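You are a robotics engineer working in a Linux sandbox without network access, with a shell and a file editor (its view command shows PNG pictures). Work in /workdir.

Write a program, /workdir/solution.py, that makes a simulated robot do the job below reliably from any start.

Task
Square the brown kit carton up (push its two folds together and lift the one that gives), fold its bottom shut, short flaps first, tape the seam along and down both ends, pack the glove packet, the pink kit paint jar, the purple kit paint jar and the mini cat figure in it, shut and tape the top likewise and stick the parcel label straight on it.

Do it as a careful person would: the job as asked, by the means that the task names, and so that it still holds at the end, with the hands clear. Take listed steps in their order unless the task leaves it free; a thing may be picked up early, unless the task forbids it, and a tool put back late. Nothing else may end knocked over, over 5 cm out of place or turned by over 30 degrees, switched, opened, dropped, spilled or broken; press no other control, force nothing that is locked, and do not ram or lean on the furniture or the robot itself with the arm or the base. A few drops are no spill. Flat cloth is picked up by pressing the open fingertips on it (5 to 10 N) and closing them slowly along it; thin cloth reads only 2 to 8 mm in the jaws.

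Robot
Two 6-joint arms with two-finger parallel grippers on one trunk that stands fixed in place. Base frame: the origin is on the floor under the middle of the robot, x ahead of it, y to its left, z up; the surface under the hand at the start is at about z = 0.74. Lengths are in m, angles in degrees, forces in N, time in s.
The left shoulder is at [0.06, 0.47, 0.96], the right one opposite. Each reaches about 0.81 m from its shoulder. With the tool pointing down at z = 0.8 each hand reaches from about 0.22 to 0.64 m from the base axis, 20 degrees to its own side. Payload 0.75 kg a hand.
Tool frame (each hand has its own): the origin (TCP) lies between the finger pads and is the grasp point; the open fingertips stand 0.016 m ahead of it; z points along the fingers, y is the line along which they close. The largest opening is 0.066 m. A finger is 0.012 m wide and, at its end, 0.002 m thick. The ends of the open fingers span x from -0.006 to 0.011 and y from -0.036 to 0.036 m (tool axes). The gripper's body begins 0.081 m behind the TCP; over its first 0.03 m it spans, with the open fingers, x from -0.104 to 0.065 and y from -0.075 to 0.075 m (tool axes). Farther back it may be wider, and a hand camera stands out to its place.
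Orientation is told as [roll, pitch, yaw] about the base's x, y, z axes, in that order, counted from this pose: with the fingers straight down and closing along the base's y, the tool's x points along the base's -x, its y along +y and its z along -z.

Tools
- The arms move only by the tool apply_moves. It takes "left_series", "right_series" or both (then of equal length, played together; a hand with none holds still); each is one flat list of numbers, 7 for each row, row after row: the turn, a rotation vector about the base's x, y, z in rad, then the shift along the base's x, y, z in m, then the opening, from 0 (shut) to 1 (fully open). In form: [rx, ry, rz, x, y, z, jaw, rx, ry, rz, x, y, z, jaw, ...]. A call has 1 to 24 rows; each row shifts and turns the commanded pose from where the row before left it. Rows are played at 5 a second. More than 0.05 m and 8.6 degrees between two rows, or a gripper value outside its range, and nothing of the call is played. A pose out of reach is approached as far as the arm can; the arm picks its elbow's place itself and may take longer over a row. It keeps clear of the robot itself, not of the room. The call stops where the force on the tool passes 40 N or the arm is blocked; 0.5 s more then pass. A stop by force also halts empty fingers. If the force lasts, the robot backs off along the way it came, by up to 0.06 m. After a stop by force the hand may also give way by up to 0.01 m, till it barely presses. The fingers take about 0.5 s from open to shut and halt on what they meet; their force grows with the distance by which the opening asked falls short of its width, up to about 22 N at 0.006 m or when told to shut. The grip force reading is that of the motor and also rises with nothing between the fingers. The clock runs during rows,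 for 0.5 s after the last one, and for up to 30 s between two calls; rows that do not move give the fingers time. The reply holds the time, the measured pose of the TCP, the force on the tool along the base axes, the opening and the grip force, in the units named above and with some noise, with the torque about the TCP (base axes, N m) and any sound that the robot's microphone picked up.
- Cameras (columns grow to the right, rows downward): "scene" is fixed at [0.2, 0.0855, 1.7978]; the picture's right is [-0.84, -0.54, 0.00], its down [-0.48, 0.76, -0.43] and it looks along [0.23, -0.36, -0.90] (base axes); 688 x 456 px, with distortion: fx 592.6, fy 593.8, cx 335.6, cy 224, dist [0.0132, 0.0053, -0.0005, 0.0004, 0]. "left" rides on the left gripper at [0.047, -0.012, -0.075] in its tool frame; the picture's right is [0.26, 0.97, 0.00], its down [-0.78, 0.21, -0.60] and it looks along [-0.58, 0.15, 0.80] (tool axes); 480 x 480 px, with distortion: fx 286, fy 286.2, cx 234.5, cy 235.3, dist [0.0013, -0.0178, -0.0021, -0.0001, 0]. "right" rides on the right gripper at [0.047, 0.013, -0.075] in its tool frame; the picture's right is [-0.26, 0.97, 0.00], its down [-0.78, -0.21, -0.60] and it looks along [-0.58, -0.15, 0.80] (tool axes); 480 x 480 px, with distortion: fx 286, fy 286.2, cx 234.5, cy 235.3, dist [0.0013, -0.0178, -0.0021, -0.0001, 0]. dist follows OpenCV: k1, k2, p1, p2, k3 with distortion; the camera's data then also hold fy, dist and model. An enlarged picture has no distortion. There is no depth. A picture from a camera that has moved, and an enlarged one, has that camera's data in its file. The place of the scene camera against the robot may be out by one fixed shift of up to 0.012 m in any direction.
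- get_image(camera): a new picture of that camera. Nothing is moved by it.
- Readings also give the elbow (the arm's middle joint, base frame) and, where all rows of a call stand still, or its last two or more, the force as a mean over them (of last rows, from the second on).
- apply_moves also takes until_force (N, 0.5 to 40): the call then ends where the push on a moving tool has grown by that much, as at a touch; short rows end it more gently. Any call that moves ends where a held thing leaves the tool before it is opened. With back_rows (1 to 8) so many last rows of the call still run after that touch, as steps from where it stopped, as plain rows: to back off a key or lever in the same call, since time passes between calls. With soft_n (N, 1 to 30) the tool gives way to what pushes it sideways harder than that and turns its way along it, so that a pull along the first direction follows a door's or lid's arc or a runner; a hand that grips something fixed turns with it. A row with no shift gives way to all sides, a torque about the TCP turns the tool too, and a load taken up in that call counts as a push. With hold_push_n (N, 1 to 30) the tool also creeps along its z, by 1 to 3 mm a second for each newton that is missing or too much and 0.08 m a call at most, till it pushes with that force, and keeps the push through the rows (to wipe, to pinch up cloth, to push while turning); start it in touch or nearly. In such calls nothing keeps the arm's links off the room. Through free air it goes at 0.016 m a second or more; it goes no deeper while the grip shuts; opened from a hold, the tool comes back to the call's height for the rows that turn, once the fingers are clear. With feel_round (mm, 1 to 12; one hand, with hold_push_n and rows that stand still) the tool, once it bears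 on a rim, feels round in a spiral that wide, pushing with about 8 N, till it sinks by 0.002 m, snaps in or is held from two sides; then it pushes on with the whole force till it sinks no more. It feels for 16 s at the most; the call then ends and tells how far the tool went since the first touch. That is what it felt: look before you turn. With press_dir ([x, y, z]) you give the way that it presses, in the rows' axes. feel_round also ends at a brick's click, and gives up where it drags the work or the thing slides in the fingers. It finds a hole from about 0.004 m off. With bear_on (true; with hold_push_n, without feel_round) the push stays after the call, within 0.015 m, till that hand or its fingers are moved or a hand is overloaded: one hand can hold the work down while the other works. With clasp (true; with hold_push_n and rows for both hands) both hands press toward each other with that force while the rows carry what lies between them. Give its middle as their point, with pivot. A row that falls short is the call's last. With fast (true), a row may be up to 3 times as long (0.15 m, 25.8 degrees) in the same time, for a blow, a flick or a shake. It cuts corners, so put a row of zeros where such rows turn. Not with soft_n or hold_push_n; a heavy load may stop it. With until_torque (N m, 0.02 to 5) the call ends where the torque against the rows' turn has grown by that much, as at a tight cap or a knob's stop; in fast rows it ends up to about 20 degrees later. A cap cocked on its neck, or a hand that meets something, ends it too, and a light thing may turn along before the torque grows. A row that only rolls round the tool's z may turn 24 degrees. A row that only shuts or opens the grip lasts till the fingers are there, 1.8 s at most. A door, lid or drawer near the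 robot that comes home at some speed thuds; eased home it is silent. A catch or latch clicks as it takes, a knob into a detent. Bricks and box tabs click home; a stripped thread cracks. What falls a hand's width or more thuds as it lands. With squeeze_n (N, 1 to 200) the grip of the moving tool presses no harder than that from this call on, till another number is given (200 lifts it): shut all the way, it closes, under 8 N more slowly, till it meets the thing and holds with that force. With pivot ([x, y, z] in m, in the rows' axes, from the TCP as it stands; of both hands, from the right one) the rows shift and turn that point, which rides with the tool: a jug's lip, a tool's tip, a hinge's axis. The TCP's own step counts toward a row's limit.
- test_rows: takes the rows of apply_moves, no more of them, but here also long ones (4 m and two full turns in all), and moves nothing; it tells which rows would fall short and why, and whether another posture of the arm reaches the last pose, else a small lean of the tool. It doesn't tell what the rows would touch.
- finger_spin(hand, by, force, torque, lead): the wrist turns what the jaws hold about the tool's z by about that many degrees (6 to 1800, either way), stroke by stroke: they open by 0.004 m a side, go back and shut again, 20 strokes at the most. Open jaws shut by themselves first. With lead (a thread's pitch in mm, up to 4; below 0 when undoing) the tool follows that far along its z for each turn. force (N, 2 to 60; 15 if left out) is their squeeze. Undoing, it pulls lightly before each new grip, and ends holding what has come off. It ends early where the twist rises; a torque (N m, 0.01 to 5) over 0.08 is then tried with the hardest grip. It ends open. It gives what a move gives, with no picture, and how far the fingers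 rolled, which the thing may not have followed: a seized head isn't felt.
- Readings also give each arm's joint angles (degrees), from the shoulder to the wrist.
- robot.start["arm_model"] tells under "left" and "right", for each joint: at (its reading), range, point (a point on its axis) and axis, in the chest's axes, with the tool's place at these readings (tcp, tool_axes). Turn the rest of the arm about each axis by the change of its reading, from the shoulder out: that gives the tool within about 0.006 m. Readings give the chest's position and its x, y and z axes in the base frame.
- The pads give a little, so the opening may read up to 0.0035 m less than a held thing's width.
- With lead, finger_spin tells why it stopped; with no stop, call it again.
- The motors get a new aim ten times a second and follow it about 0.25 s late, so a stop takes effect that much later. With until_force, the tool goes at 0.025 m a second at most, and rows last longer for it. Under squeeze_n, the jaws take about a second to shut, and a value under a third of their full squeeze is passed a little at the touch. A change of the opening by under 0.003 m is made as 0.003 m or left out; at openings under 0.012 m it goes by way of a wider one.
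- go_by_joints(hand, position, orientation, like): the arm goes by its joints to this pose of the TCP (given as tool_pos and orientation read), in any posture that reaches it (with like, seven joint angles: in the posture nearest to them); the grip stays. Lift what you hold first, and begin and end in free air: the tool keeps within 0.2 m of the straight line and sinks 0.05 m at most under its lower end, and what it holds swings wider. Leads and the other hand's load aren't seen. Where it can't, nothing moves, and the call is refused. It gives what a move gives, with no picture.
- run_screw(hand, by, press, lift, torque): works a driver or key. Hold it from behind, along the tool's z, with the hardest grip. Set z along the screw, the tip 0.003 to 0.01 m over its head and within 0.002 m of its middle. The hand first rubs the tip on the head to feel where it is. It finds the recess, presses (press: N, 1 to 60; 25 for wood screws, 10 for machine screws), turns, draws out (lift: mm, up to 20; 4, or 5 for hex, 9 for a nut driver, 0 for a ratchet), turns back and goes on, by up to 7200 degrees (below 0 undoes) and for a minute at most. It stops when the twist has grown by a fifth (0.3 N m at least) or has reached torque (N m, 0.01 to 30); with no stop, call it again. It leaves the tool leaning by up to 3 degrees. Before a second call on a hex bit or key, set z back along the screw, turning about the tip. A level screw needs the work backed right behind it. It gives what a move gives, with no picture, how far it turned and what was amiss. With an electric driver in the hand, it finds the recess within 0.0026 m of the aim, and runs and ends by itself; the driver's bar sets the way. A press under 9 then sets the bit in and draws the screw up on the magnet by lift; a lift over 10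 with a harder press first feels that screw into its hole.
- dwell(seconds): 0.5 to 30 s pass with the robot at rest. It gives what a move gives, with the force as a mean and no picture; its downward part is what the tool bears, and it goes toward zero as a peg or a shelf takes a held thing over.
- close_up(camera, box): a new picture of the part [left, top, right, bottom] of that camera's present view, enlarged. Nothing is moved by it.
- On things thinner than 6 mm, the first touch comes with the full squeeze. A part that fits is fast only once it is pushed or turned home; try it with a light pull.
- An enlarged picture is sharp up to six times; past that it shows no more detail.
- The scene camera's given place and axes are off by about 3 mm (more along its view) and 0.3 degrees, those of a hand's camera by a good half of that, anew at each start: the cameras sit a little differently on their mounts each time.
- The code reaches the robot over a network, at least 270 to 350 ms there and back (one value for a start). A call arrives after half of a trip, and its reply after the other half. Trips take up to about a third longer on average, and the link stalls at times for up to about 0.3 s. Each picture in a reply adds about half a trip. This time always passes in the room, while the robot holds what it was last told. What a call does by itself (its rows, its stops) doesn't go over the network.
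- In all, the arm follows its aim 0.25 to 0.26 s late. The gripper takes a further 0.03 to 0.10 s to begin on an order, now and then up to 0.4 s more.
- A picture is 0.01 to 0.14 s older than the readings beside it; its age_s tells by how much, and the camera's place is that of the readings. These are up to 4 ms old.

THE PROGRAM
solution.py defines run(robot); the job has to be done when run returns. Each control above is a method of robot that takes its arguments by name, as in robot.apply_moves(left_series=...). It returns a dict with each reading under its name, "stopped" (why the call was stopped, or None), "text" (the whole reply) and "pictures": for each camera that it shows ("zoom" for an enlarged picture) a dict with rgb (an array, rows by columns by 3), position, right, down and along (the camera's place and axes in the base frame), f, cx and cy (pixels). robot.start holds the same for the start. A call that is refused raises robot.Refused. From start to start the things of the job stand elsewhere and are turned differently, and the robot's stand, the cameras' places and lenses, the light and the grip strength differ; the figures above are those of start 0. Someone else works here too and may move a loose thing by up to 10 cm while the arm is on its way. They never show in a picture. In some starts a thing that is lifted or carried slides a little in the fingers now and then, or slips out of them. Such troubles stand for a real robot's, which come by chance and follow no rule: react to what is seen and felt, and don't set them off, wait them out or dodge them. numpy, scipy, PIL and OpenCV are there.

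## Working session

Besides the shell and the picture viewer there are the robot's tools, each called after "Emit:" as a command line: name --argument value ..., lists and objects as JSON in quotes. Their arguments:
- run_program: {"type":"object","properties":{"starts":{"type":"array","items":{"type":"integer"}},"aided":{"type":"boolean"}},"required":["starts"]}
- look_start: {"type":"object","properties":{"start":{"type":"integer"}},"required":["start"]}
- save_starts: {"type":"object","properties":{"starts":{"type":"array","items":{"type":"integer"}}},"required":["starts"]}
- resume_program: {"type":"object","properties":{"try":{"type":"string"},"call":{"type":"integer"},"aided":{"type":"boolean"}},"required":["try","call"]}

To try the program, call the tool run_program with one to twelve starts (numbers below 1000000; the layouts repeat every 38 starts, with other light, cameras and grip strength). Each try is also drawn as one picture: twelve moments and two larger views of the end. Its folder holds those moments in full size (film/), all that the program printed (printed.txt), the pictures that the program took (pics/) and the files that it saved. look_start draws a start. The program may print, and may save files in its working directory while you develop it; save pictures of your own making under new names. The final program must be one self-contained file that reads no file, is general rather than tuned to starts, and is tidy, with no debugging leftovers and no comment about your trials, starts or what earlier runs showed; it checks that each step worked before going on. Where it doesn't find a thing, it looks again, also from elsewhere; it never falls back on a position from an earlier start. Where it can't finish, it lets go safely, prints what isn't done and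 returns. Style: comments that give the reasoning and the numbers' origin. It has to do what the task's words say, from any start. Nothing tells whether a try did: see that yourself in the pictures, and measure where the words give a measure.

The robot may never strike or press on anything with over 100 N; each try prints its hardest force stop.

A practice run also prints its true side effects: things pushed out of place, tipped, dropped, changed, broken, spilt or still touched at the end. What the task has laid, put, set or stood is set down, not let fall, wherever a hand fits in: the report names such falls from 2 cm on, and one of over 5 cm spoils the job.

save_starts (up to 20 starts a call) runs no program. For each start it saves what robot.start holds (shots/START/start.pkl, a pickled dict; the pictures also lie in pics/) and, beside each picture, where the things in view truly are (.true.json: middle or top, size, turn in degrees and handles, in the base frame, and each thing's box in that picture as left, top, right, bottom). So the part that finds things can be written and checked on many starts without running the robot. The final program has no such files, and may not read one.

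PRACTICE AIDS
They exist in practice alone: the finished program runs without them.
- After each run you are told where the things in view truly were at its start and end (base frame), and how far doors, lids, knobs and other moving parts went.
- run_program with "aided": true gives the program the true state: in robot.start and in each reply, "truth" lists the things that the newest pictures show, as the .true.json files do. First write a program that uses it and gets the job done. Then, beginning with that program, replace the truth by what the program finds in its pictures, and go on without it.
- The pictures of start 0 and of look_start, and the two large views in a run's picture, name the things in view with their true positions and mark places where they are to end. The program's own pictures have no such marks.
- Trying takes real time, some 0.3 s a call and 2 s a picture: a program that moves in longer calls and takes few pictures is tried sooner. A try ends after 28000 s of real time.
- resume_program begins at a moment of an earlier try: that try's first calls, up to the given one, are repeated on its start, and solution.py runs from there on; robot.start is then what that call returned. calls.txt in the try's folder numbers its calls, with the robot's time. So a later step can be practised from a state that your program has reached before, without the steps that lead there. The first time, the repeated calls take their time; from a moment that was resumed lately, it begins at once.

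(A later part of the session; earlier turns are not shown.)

```bash
cd /workdir && cat exp/e11.py exp/e12.py; for r in 030 031 037; do echo "## $r"; cut -c1-170 runs/${r}_start35/log.txt | head -24; done
```

```text
def run(robot):
    b=Bot(robot,STATE)
    yaw=-90; e=rot(Z,yaw)@X; t=np.cross(Z,e); O=V(0.474,-0.105,TABLE)-0.11*e; C=O+0.185*e
    def P(a,z,c=0): return O+a*e+z*Z+c*t
    def peek(h,c,tg,up,k=60):
        T=view_pose(h,c,tg,up); b.jgo(**{h:shifted(T,0.08*Z)}); b.jgo(**{h:T}); b.say('peek',[h]); p=b.pic(h)
        d=tg-p['position']; z=d@p['along']; u=p['cx']+p['f']*(d@p['right'])/z; v=p['cy']+p['f']*(d@p['down'])/z
        b.zoom(h,[u-k,v-k,u+k,v+k])
    peek('right',P(0.385,0.075,-0.25),P(0.37,0.005,-0.06),Z)
    peek('right',P(0.52,0.10,-0.10),P(0.37,0.005,-0.05),Z)
    b.jgo(right=shifted(b.right.goal,0.1*Z))
    b.jgo(right=rpy([0.2,-0.5,1.1],[0,0,0]))
    peek('left',P(-0.015,0.075,-0.25),P(0,0.005,-0.06),Z)
    peek('left',P(-0.13,0.10,-0.12),P(0,0.005,-0.05),Z)
def run(robot):
    b=Bot(robot,STATE); b.usecal()
    yaw=-90; e=rot(Z,yaw)@X; t=np.cross(Z,e); O=V(0.474,-0.105,TABLE)-0.11*e; C=O+0.185*e
    def P(a,z,c=0): return O+a*e+z*Z+c*t
    def W(tag): b.say(tag,['right']); log('    ',r3(b.left.force,0),[(k[:4],t['now'],t['centre']) for k,t in b.truth.items() if 'wall' in k and t['n']==b.n][:2])
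    def hand(tip,sg,tilt,y,c):
        z=-Z*cos(tilt)+sg*e*sin(tilt); T=tool(tip,z,y)
        return shifted(T,-T[:3,:3]@V(*c))
    L=hand(P(-0.012,0.0),1,42,-e,(0.003,0.002,0.016)); R=hand(P(0.385,0.0),-1,27,-t,(0.008,0,0.016))
    b.jump('left',shifted(L,0.1*Z)); b.jump('right',shifted(R,0.1*Z)); b.grip('left',0)
    b.move({'left':shifted(L,0.012*Z),'right':shifted(R,0.012*Z)}); b.settle(*HANDS); b.say('settled')
    for h in HANDS: b.touch(h)
    b.say('down'); zt=b.right.tcp[2,3]; log('table',zt-R[2,3],b.left.tcp[2,3]-L[2,3])
    b.by('right',Z*0.015); G=b.right.goal; G[2,3]=zt+0.0045; b.go('right',G); b.settle('right',within=0.0008,tries=5); b.say('hover',['right']); b.ck('down')
    b.move({'left':shifted(b.left.goal,e*0.012),'right':shifted(b.right.goal,-e*0.012)},speed=0.03); b.say('push')
    b.move({'left':shifted(b.left.goal,e*0.008),'right':shifted(b.right.goal,-e*0.008)},speed=0.03); b.say('push')
    b.pic('right'); b.zoom('right',[280,130,400,250])
    b.by('right',Z*0.02); W('up'); b.ck('up')
    for i in range(6):
        ok=b.move({'left':shifted(b.left.goal,e*0.002),'right':shifted(b.right.goal,-e*0.005)},speed=0.03); W('more')
        if not ok or b.truth['left wall']['now']>5: break
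    b.look(C)
## 030
[0.564, -0.36, -0.743]
53 lean r [0.38, -0.347, 0.775] lag [0, -2, -1] [0, 0, 0] F [-4, -5, 2] w 0.0659 q [4, 26, 127, 54, 43, -50]
     [-1, -1, 9] [1, -6, 17] [0.3475, -0.1232, 0.7606]
53  bb=0 bt=0 back=178 fb=-0 lb=0 left=2 rb=0 rt=-0 right=2 [([0.483, -0.109, 0.742], -90.0, 0)]
55 a0 r [0.382, -0.346, 0.782] lag [2, -3, -1] [0, 0, 0] F [5, -3, -8] w 0.0659 q [4, 24, 127, 53, 43, -48]
     [0, -1, 9] [2, -6, 16] [0.3479, -0.1229, 0.7596]
55  bb=-0 bt=0 back=175 fb=-0 lb=0 left=5 rb=0 rt=-0 right=5 []
CK a0 55
56 a1 r [0.381, -0.345, 0.789] lag [1, -3, -1] [0, 0, 0] F [5, -4, -8] w 0.0659 q [4, 23, 127, 52, 44, -47]
     [-2, 4, 10] [2, -6, 16] [0.3477, -0.1232, 0.7597]
56  bb=-0 bt=0 back=172 fb=-0 lb=0 left=8 rb=1 rt=-0 right=8 []
CK a1 56
57 a2 r [0.381, -0.344, 0.796] lag [1, -4, -1] [0, 0, 0] F [5, -4, -8] w 0.0659 q [4, 22, 127, 51, 45, -46]
     [-2, 3, 11] [2, -6, 16] [0.3477, -0.1232, 0.7597]
57  bb=-0 bt=0 back=170 fb=-0 lb=0 left=10 rb=1 rt=-0 right=10 []
CK a2 57
58 a3 r [0.38, -0.343, 0.803] lag [0, -4, -1] [0, 0, 0] F [1, -3, -8] w 0.0659 q [4, 21, 127, 50, 46, -44]
     [-2, 4, 11] [2, -6, 16] [0.3477, -0.1232, 0.7597]
58  bb=-0 bt=0 back=167 fb=-0 lb=0 left=13 rb=1 rt=-0 right=13 []
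CK a3 58
59 a4 r [0.38, -0.341, 0.81] lag [0, -3, -1] [0, 0, 0] F [2, -4, -8] w 0.0659 q [4, 20, 127, 50, 46, -42]
     [0, 1, 9] [2, -6, 16] [0.3477, -0.1232, 0.7597]
59  bb=-1 bt=0 back=165 fb=-0 ft=0 lb=0 left=15 rb=2 rt=-0 right=15 []
CK a4 59
## 031
63 d0[4, -2, 2][2, -2, 3] bb=-1.0 bt=0.0 back=161.0 fb=-1.1 lb=0.4 left=19.0 rb=2.1 rt=-0.0 right=19.0 [([0.484, -0.107, 0.742], -89.0, 0)]
64 d1[3, -2, 1][3, -2, 3] bb=-1.1 bt=0.0 back=163.9 fb=-0.9 lb=0.4 left=16.1 rb=2.0 rt=-0.0 right=16.1 [([0.484, -0.107, 0.742], -89.0, 0)]
65 d2[0, -2, -1][1, -2, 4] bb=-1.1 bt=0.0 back=166.9 fb=-0.5 lb=0.4 left=13.1 rb=1.9 rt=-0.0 right=13.1 [([0.484, -0.107, 0.742], -89.0, 0)]
66 d3[0, -2, -1][1, -2, 3] bb=-1.1 bt=0.0 back=169.5 fb=-0.5 lb=0.4 left=10.5 rb=1.8 rt=-0.0 right=10.5 [([0.484, -0.107, 0.742], -89.0, 0)]
67 d4[0, 0, 0][1, -1, 4] bb=-1.1 bt=0.0 back=171.7 fb=-0.5 lb=0.4 left=8.3 rb=1.7 rt=-0.0 right=8.3 [([0.484, -0.107, 0.742], -89.0, 0)]
68 d5[-1, 0, -1][-2, 0, 3] bb=-1.1 bt=0.0 back=174.4 fb=-0.4 lb=0.4 left=5.6 rb=1.4 rt=-0.0 right=5.6 [([0.484, -0.107, 0.742], -89.0, 0)]
69 d6[-2, 1, -1][-5, 0, 4] bb=-1.1 bt=0.0 back=174.5 fb=-0.4 lb=0.4 left=5.5 rb=1.4 rt=-0.0 right=5.5 [([0.484, -0.107, 0.742], -89.0, 0)]
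70 u0[-1, 0, -2][4, 0, -7] bb=-1.1 bt=0.0 back=174.5 fb=-0.4 lb=0.4 left=5.5 rb=1.4 rt=-0.0 right=5.5 [([0.484, -0.107, 0.742], -89.0, 0)]
71 u1[-1, -1, -2][7, -3, -8] bb=-1.1 bt=0.0 back=172.2 fb=-0.4 lb=0.4 left=7.8 rb=1.4 rt=-0.0 right=7.8 [([0.484, -0.107, 0.742], -89.0, 0)]
72 u2[-1, -1, -2][5, -1, -8] bb=-1.1 bt=0.0 back=169.3 fb=-0.4 lb=0.4 left=10.7 rb=1.8 rt=-0.0 right=10.7 [([0.484, -0.107, 0.742], -89.0, 0)]
73 u3[-2, -2, -1][4, -1, -8] bb=-1.1 bt=0.0 back=166.7 fb=-0.5 lb=0.4 left=13.3 rb=1.9 rt=-0.0 right=13.3 [([0.484, -0.107, 0.742], -89.0, 0)]
74 u4[-3, -2, -2][1, -4, -7] bb=-1.1 bt=0.0 back=164.2 fb=-0.5 lb=0.4 left=15.8 rb=2.0 rt=-0.0 right=15.8 [([0.484, -0.107, 0.742], -89.0, 0)]
75 u5[-2, -1, -2][0, -2, -8] bb=-1.1 bt=0.0 back=162.0 fb=-1.1 lb=0.4 left=18.0 rb=2.1 rt=-0.0 right=18.0 [([0.484, -0.107, 0.742], -89.0, 0)]
76 u6[-1, -1, -1][-1, -2, -8] bb=-1.1 bt=0.0 back=159.3 fb=-1.9 lb=0.4 left=20.7 rb=2.3 rt=-0.0 right=20.7 [([0.485, -0.107, 0.742], -89.0, 1)]
77 th30[0, -1, -1][-1, -1, -8] bb=-1.1 bt=0.0 back=150.9 fb=-2.8 lb=0.4 left=29.1 rb=2.8 rt=-0.0 right=29.1 [([0.485, -0.106, 0.743], -89.0, 1)]
CK th30 77
78 th40[0, -1, -1][1, -1, -9] bb=-1.1 bt=0.0 back=140.8 fb=-2.8 lb=0.4 left=39.2 rb=3.6 rt=-0.0 right=39.2 [([0.485, -0.106, 0.743], -89.0, 1)]
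CK th40 78
79 th50[0, -3, -2][0, -2, -8] bb=-1.1 bt=0.0 back=131.8 fb=-2.7 lb=0.7 left=48.2 rb=4.6 rt=-0.0 right=48.2 [([0.485, -0.106, 0.743], -89.0, 1)]
CK th50 79
80 th60[1, -6, -4][2, -7, -8] bb=-2.6 bt=0.0 back=124.7 fb=-2.7 lb=8.3 left=55.3 rb=8.1 rt=-0.0 right=55.3 [([0.485, -0.106, 0.743], -89.0, 1)]
CK th60 80
81 th70[10, -21, -5][4, -21, -5] bb=-2.6 bt=0.0 back=123.4 fb=-4.2 lb=11.4 left=56.6 rb=8.5 rt=-0.0 right=56.6 [([0.487, -0.102, 0.746], -87.0, 2)]
CK th70 81
## 037
101 th90[1, 0, 3][-10, -5, 0] bb=-4.3 bt=0.1 back=89.0 fb=-11.8 ft=2.5 lb=0.4 lt=0.7 rb=0.6 rt=0.0 right=91.0 [([0.487, -0.108, 0.748], -88.0, 4)]
102 th120[3, -1, 4][-7, -6, 1] bb=-4.3 bt=0.1 back=59.7 fb=-11.7 ft=2.5 lb=0.4 lt=0.7 rb=0.6 rt=0.0 right=120.3 [([0.487, -0.108, 0.748], -88.0, 4)]
103 th130[3, -1, 3][-10, -8, 2] bb=-4.3 bt=0.1 back=49.2 fb=-11.7 ft=2.5 lb=0.4 lt=1.6 rb=0.6 rt=0.0 right=130.8 [([0.487, -0.108, 0.748], -88.0, 4)]
104 th70[0, 1, 0][11, 4, -2] bb=-4.3 bt=0.1 back=104.6 fb=-10.0 ft=2.3 lb=0.4 lt=1.4 rb=0.6 rt=0.0 right=75.4 [([0.487, -0.108, 0.747], -88.0, 4)]
106 th140[5, -5, 11][-12, -13, 8] bb=-4.3 bt=0.1 back=45.0 fb=-9.2 ft=4.0 lb=0.4 rb=0.6 rt=-1.0 right=135.0 [([0.489, -0.105, 0.745], -87.0, 4)]
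107 th70[0, 1, -1][11, 4, -2] bb=-4.3 bt=0.1 back=97.3 fb=-9.2 lb=0.4 left=82.7 rb=0.6 rt=-1.0 right=82.7 [([0.489, -0.104, 0.746], -87.0, 4)]
108 th150[5, -2, 9][-8, -9, 3] bb=-4.3 bt=0.1 back=52.5 fb=-7.3 ft=2.4 lt=2.6 left=127.5 rb=0.6 rt=-1.0 right=127.5 [([0.499, -0.046, 0.748], -96.0, 3)]
110 th70[-1, 2, -1][10, 4, -2] bb=-4.3 bt=0.1 back=97.3 fb=-9.8 ft=2.1 lb=0.4 lt=1.3 rb=0.6 rt=-1.0 right=82.7 [([0.5, -0.039, 0.747], -96.0, 4)]
CK sq 110
```

```bash
cd /workdir && grep -l "'near'" exp/e2*.py; cat exp/e24.py exp/e25.py exp/e26.py exp/e27.py; for r in 051 052 053 054 055; do echo "## $r"; cut -c1-150 runs/${r}_start35/log.txt | head -19; done
```

```text
exp/e21.py
exp/e22.py
exp/e23.py
exp/e24.py
exp/e27.py
def run(robot):
    b=Bot(robot,STATE); C=V(0.38,-0.07,0.9); W=Wf(b)
    bx=Box(true_rim(b,'back bottom flap','left') if not DRY else pose(V(0.375,-0.08,0.917),rot(Z,100))); K=bx.frame; K[2,3]=0.917
    def T(th,o,off=0):
        side,a0,a1,yh=o; a=np.interp(th,(45,128),(a0,a1))
        z=K[:3,:3]@-(Z+X*np.tan(np.radians(a))+Y*np.tan(np.radians(side)))
        return hand(bx.on_flap('near',th,0.05,0.02,off),z,K[:3,:3]@rot(Z,yh)@X)
    o=(10,20,5,0)
    def A(tag): log(tag,b.truth['left bottom flap']['now'],b.truth['left wall']['now'],r3(b.left.lag*1e3,0),r3(b.left.force,0))
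    b.go('left',T(60,o,0.01)); b.settle('left')
    for top,hold in ((110,0),(110,25),(140,0),(140,0),(140,25),(165,0)):
        b.go('left',[T(th,o) for th in np.linspace(70,top,6)],speed=0.06); b.by('left',-0.008*Z); A(f'top {top}')
        if hold: b.call('dwell',seconds=hold); A('held')
        b.go('left',[T(th,o) for th in np.linspace(top,55,6)],speed=0.06); A('   rest')
    b.call('dwell',seconds=20); A('later')
    b.by('left',0.08*Z); W('up'); b.ck('near'); b.look(C,0.25)
def run(robot):
    b=Bot(robot,STATE); C=V(0.38,-0.07,0.9); W=Wf(b)
    K0=pose(V(0.378,-0.088,0.917),rot(Z,102))
    def see():
        b.look(C,0.25); b.box.frame=rim2(b,b.box.frame); b.box.frame[2,3]=0.917
    b.box=Box(K0); b.box.flaps.update(near=87,left=-6,right=-12)
    b.let_go('right'); b.travel('right',tool((0.4,-0.35,1.05),-Z,Y),b.around()); see()
    b.pinch('left'); W('pinch'); see()
    b.fold_short('right','far',0.0); W('far'); b.travel('right',tool((0.35,-0.38,1.05),-Z,Y),b.around()); see(); b.ck('shorts')
def run(robot):
    b=Bot(robot,STATE); C=V(0.39,-0.1,0.9); W=Wf(b)
    K0=pose(V(0.37,-0.089,0.917),rot(Z,102)); K1=pose(V(0.40,-0.11,0.917),rot(Z,150))
    def see():
        b.look(C,0.25); b.box.frame=rim2(b,b.box.frame); b.box.frame[2,3]=0.917
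    b.box=Box(K0); b.box.flaps.update(near=87,far=85,left=-6,right=-12)
    b.let_go('left'); see(); K0=b.box.frame; b.pinch('left',K1@inv(K0)); H=inv(K0)@b.left.goal; b.box.frame=K1
    b.go('left',[between(K0,K1,s)@H for s in (0.33,0.66,1)],speed=0.08); b.let_go('left'); see(); b.ck('turned')
    b.fold_long(); W('long'); see(); b.ck('long')
def run(robot):
    b=Bot(robot,STATE); C=V(0.39,-0.1,0.9); W=Wf(b)
    K1=pose(V(0.401,-0.106,0.917),rot(Z,149))
    def see():
        b.look(C,0.25); b.box.frame=rim2(b,b.box.frame); b.box.frame[2,3]=0.917
    b.box=Box(K1); b.box.flaps.update(near=85,far=80,left=-6,right=-12)
    paths={}
    for side,name in (('left','near'),('right','far')):
        out=SIDES[name][0]
        def poses(aside, lean, turn, angles=(157, 120, 80), off=0.0):
            return [fingers(b.box.on_flap(name, angle, 0.04, 0, off),-K1[:3, :3] @ (Z + out * tan(np.interp(angle, (80, 157), (lean, -5))) + Y * tan(aside)),K1[:3, :3] @ rot(Z, turn) @ X) for angle in angles]
        way=b.best(side,poses,P((-30,-20,-10,0,10,20,30),(0,10,20),range(0,360,30)),b.around(['near','far']),beside=paths.get('left'))
        paths[side]=poses(*way,(85,100,115,130,142,152,157,157)); b.travel(side,poses(*way,[75],0.02)[0],b.around(),0)
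    b.settle(*HANDS); b.trace(paths,after=b.watch); b.call('dwell',seconds=8); b.watch(); b.look(C,0.25)
    b.move({h:paths[h][3::-1]+[shifted(paths[h][0],0.1*Z)] for h in HANDS},speed=0.08); b.watch()
    b.box.flaps.update(near=95,far=95); see(); b.ck('flat')
    b.fold_long(); W('long'); see(); b.ck('long')
## 051
choose near (20, 25, 10, 0) [0.015, 0.043] [59, 41, 60, -15, 62, 74]
 L [1, 2, 3] R [3, -2, 2]
133  bb=-7.0 bt=0.1 back=98.9 fb=-12.3 lb=2.7 lt=1.3 left=81.1 rb=0.6 right=81.1 [([0.303, -0.089, 0.867], -77.0, 89)]
   tip on left bottom flap [50, 5, 52] F [-6, 10, -2]
 L [3, 3, 6] R [5, -5, 1]
134  bb=-7.2 bt=0.1 back=87.8 fb=-12.3 lb=8.6 lt=1.3 left=92.2 rb=0.6 right=92.2 [([0.31, -0.12, 0.866], -77.0, 88)]
   tip on left bottom flap [50, 4, 51] F [-6, 13, 0]
 L [6, 5, 7] R [6, -6, 0]
135  bb=-6.9 bt=0.1 back=85.3 fb=-12.3 lb=21.1 lt=1.3 left=94.7 rb=0.6 right=94.7 [([0.313, -0.129, 0.867], -77.0, 89)]
   tip on left bottom flap [49, 4, 50] F [-7, 14, 0]
 L [8, 6, 11] R [6, -7, 0]
136  bb=-6.9 bt=0.1 back=81.5 fb=-12.3 lb=30.8 lt=1.3 left=98.5 rb=0.6 right=98.5 [([0.316, -0.14, 0.867], -77.0, 89)]
   tip on left bottom flap [48, 5, 49] F [-6, 14, 0]
 L [10, 6, 14] R [6, -7, -1]
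137  bb=-6.9 bt=0.1 back=81.8 fb=-12.3 lb=42.5 lt=1.3 left=98.2 rb=0.6 right=98.2 [([0.316, -0.14, 0.867], -76.0, 89)]
   tip on left bottom flap [47, 5, 48] F [-3, 13, 2]
 L [10, 5, 16] R [6, -7, -1]
138  bb=-6.9 bt=0.1 back=82.3 fb=-12.3 lb=52.8 lt=1.3 left=97.7 rb=0.6 right=97.7 [([0.315, -0.14, 0.867], -76.0, 90)]
   tip on left bottom flap [47, 5, 48] F [-3, 13, 3]
## 052
top 110 111.5 87.5 [1, -2, 6] [-1, 3, 4]
   rest 67.3 87.4 [1, 0, -1] [8, -14, 1]
top 110 109.1 87.4 [1, -1, 7] [2, -2, 6]
held 115.0 87.2 [1, 0, 2] [0, 3, 4]
   rest 67.3 87.4 [1, 0, -1] [8, -14, 2]
top 140 134.9 86.8 [0, -2, 7] [2, -5, 6]
   rest 74.6 86.0 [1, -1, -2] [8, -13, 2]
top 140 133.5 86.5 [1, -3, 6] [-3, 3, 4]
   rest 76.4 86.0 [2, -1, -2] [9, -15, 1]
top 140 131.0 86.6 [1, -2, 9] [2, -4, 6]
held 137.1 86.3 [1, 0, 2] [-1, -1, 3]
   rest 83.2 86.9 [1, -2, -1] [9, -13, 2]
top 165 144.8 85.6 [1, -5, 11] [2, -6, 7]
   rest 86.6 87.4 [0, 0, -1] [8, -14, 1]
later 86.5 87.4 [-1, 1, 3] [2, -5, 0]
up L [0, 1, 3] R [1, 0, -3]
173  bb=-6.6 bt=0.9 back=92.6 fb=-12.7 lb=86.5 left=87.4 rb=0.6 rt=-1.0 right=87.4 [([0.3, -0.102, 0.868], -78.0, 90)]
CK near 173
## 053
rim [0.374, -0.09, 0.917] 102 ['front', 'back', 'left', 'right']
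best left (40, -1) [0.005, 0.005] [45, 44, 38, 29, 65, 144]
pinch L [-3, -1, -7] R [0, -5, -2]
183  bb=-5.7 bt=0.8 back=92.6 fb=-12.7 lb=86.5 lt=1.3 left=87.4 rb=0.6 right=87.4 [([0.296, -0.102, 0.867], -78.0, 90)]
rim [0.371, -0.09, 0.918] 102 ['front', 'back', 'left', 'right']
best right (10, 15, 0) [0.005, 0.092] [46, 20, 99, -11, 55, 33]
189 L [-3, 0, -5] R [1, -1, 0] bb=-6 fb=-13 lb=86 lw=87 rb=2
190 L [-1, 1, -5] R [4, -4, 1] bb=-6 fb=-13 lb=86 lw=87 rb=10
191 L [-1, 2, -6] R [6, -6, 2] bb=-6 fb=-13 lb=86 lw=87 rb=22
192 L [-1, 1, -5] R [7, -5, 2] bb=-6 fb=-13 lb=86 lw=87 rb=38
193 L [-2, 1, -5] R [7, -5, 3] bb=-6 fb=-13 lb=86 lw=87 rb=51
194 L [-2, 1, -5] R [7, -4, 4] bb=-6 fb=-13 lb=86 lw=87 rb=62
195 L [-3, 0, -5] R [7, -4, 4] bb=-6 fb=-13 lb=86 lw=87 rb=71
196 L [-3, 0, -4] R [6, -2, 6] bb=-6 fb=-13 lb=86 lw=87 rb=78
197 L [-4, -1, -4] R [5, -2, 6] bb=-7 fb=-13 lb=85 lw=87 rb=89
198 L [-4, -1, -4] R [3, -2, 6] bb=-7 fb=-13 lb=85 lw=87 rb=102
199 L [-4, -1, -4] R [2, -1, 3] bb=-6 fb=-13 lb=85 lw=87 rb=120
200 L [-5, -1, -4] R [0, 2, 3] bb=-6 fb=-13 lb=85 lw=87 rb=131
201 L [-5, -1, -4] R [0, 2, 2] bb=-6 fb=-13 lb=85 rb=141
## 054
rim [0.374, -0.086, 0.917] 102 ['front', 'back', 'left', 'right']
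best left (40, 1) [0.0, 0.0] [45, 46, 34, 29, 68, -36]
rim [0.401, -0.106, 0.917] 149 ['front', 'back', 'left', 'right']
CK turned 220
best left (25, 30, 270) [0.018, 0.045] [54, 39, 62, 16, 42, 9]
best right (25, 0, 270) [0.012, 0.067] [44, 13, 102, 6, 43, 64]
226 L [4, 5, 3] R [2, -2, -1] bb=1 fb=-4 lb=85 lw=88 rb=80
227 L [8, 8, 6] R [3, -5, -3] bb=10 fb=15 lb=85 lw=89 rb=80
228 L [24, 19, 12] R [4, -10, -1] bb=13 fb=24 lb=85 lw=89 rb=81
229 L [43, 32, 19] R [8, -16, 6] bb=14 fb=26 lb=85 lw=89 rb=82
230 apply_moves !! stopped in row 2 (right hand): the force on the tool passed its limit at 40 N (the readings are from after the stop); the commanded
long L [0, -1, 16] R [4, 1, 7]
232  bb=23.5 bt=-0.1 back=91.5 fb=29.9 ft=1.7 lb=86.8 left=88.5 rb=86.1 rt=-1.0 right=88.5 [([0.359, -0.173, 0.866], -31.0, 90)]
rim [0.4, -0.108, 0.917] 149 ['front', 'back', 'left', 'right']
CK long 233
## 055
best left (-20, 10, 0) [0.004, 0.02] [56, 48, 48, 23, 78, 108]
best right (10, 0, 0) [0.007, 0.073] [39, 31, 77, -5, 61, -24]
225 L [2, 0, 3] R [2, -1, 0] bb=-5 fb=-13 lb=85 lw=87 rb=84
226 L [2, 0, 2] R [2, -1, 0] bb=-5 fb=-13 lb=101 lw=87 rb=100
227 L [2, 0, 4] R [2, -1, 0] bb=-5 fb=-13 lb=113 lw=87 rb=114
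228 L [4, -1, 10] R [0, 0, 1] bb=-6 fb=-13 lb=122 lw=87 rb=128
229 L [9, -1, 21] R [-2, 1, 0] bb=-8 fb=-13 lb=124 lw=87 rb=142
230 L [11, -1, 27] R [-4, 3, 0] bb=-9 fb=-13 lb=127 lw=87 rb=151
231 L [12, -1, 28] R [-3, 4, -1] bb=-9 fb=-13 lb=129 lw=87 rb=159
232 L [12, -1, 28] R [-2, 4, -3] bb=-10 fb=-13 lb=130 lw=87 rb=159
233 L [12, -1, 29] R [-2, 3, -2] bb=-10 fb=-13 lb=130 lw=87 rb=159
235 L [2, 1, -1] R [2, -2, -6] bb=-7 fb=-13 lb=98 lw=87 rb=99
rim [0.4, -0.104, 0.917] 149 ['front', 'back', 'left', 'right']
CK flat 236
best left (25, 30, 0) [0.023, 0.051] [54, 38, 65, 16, 40, 110]
best right (25, -15, 270) [0.027, 0.087] [38, 17, 98, 25, 52, 52]
242 L [6, 6, -1] R [-1, -2, -1] bb=1 fb=-3 lb=97 lw=87 rb=98
243 L [10, 8, 2] R [-1, -3, -3] bb=12 fb=17 lb=97 lw=87 rb=98
244 L [13, 10, 4] R [-1, -3, -4] bb=31 fb=28 lb=95 lw=87 rb=97
```

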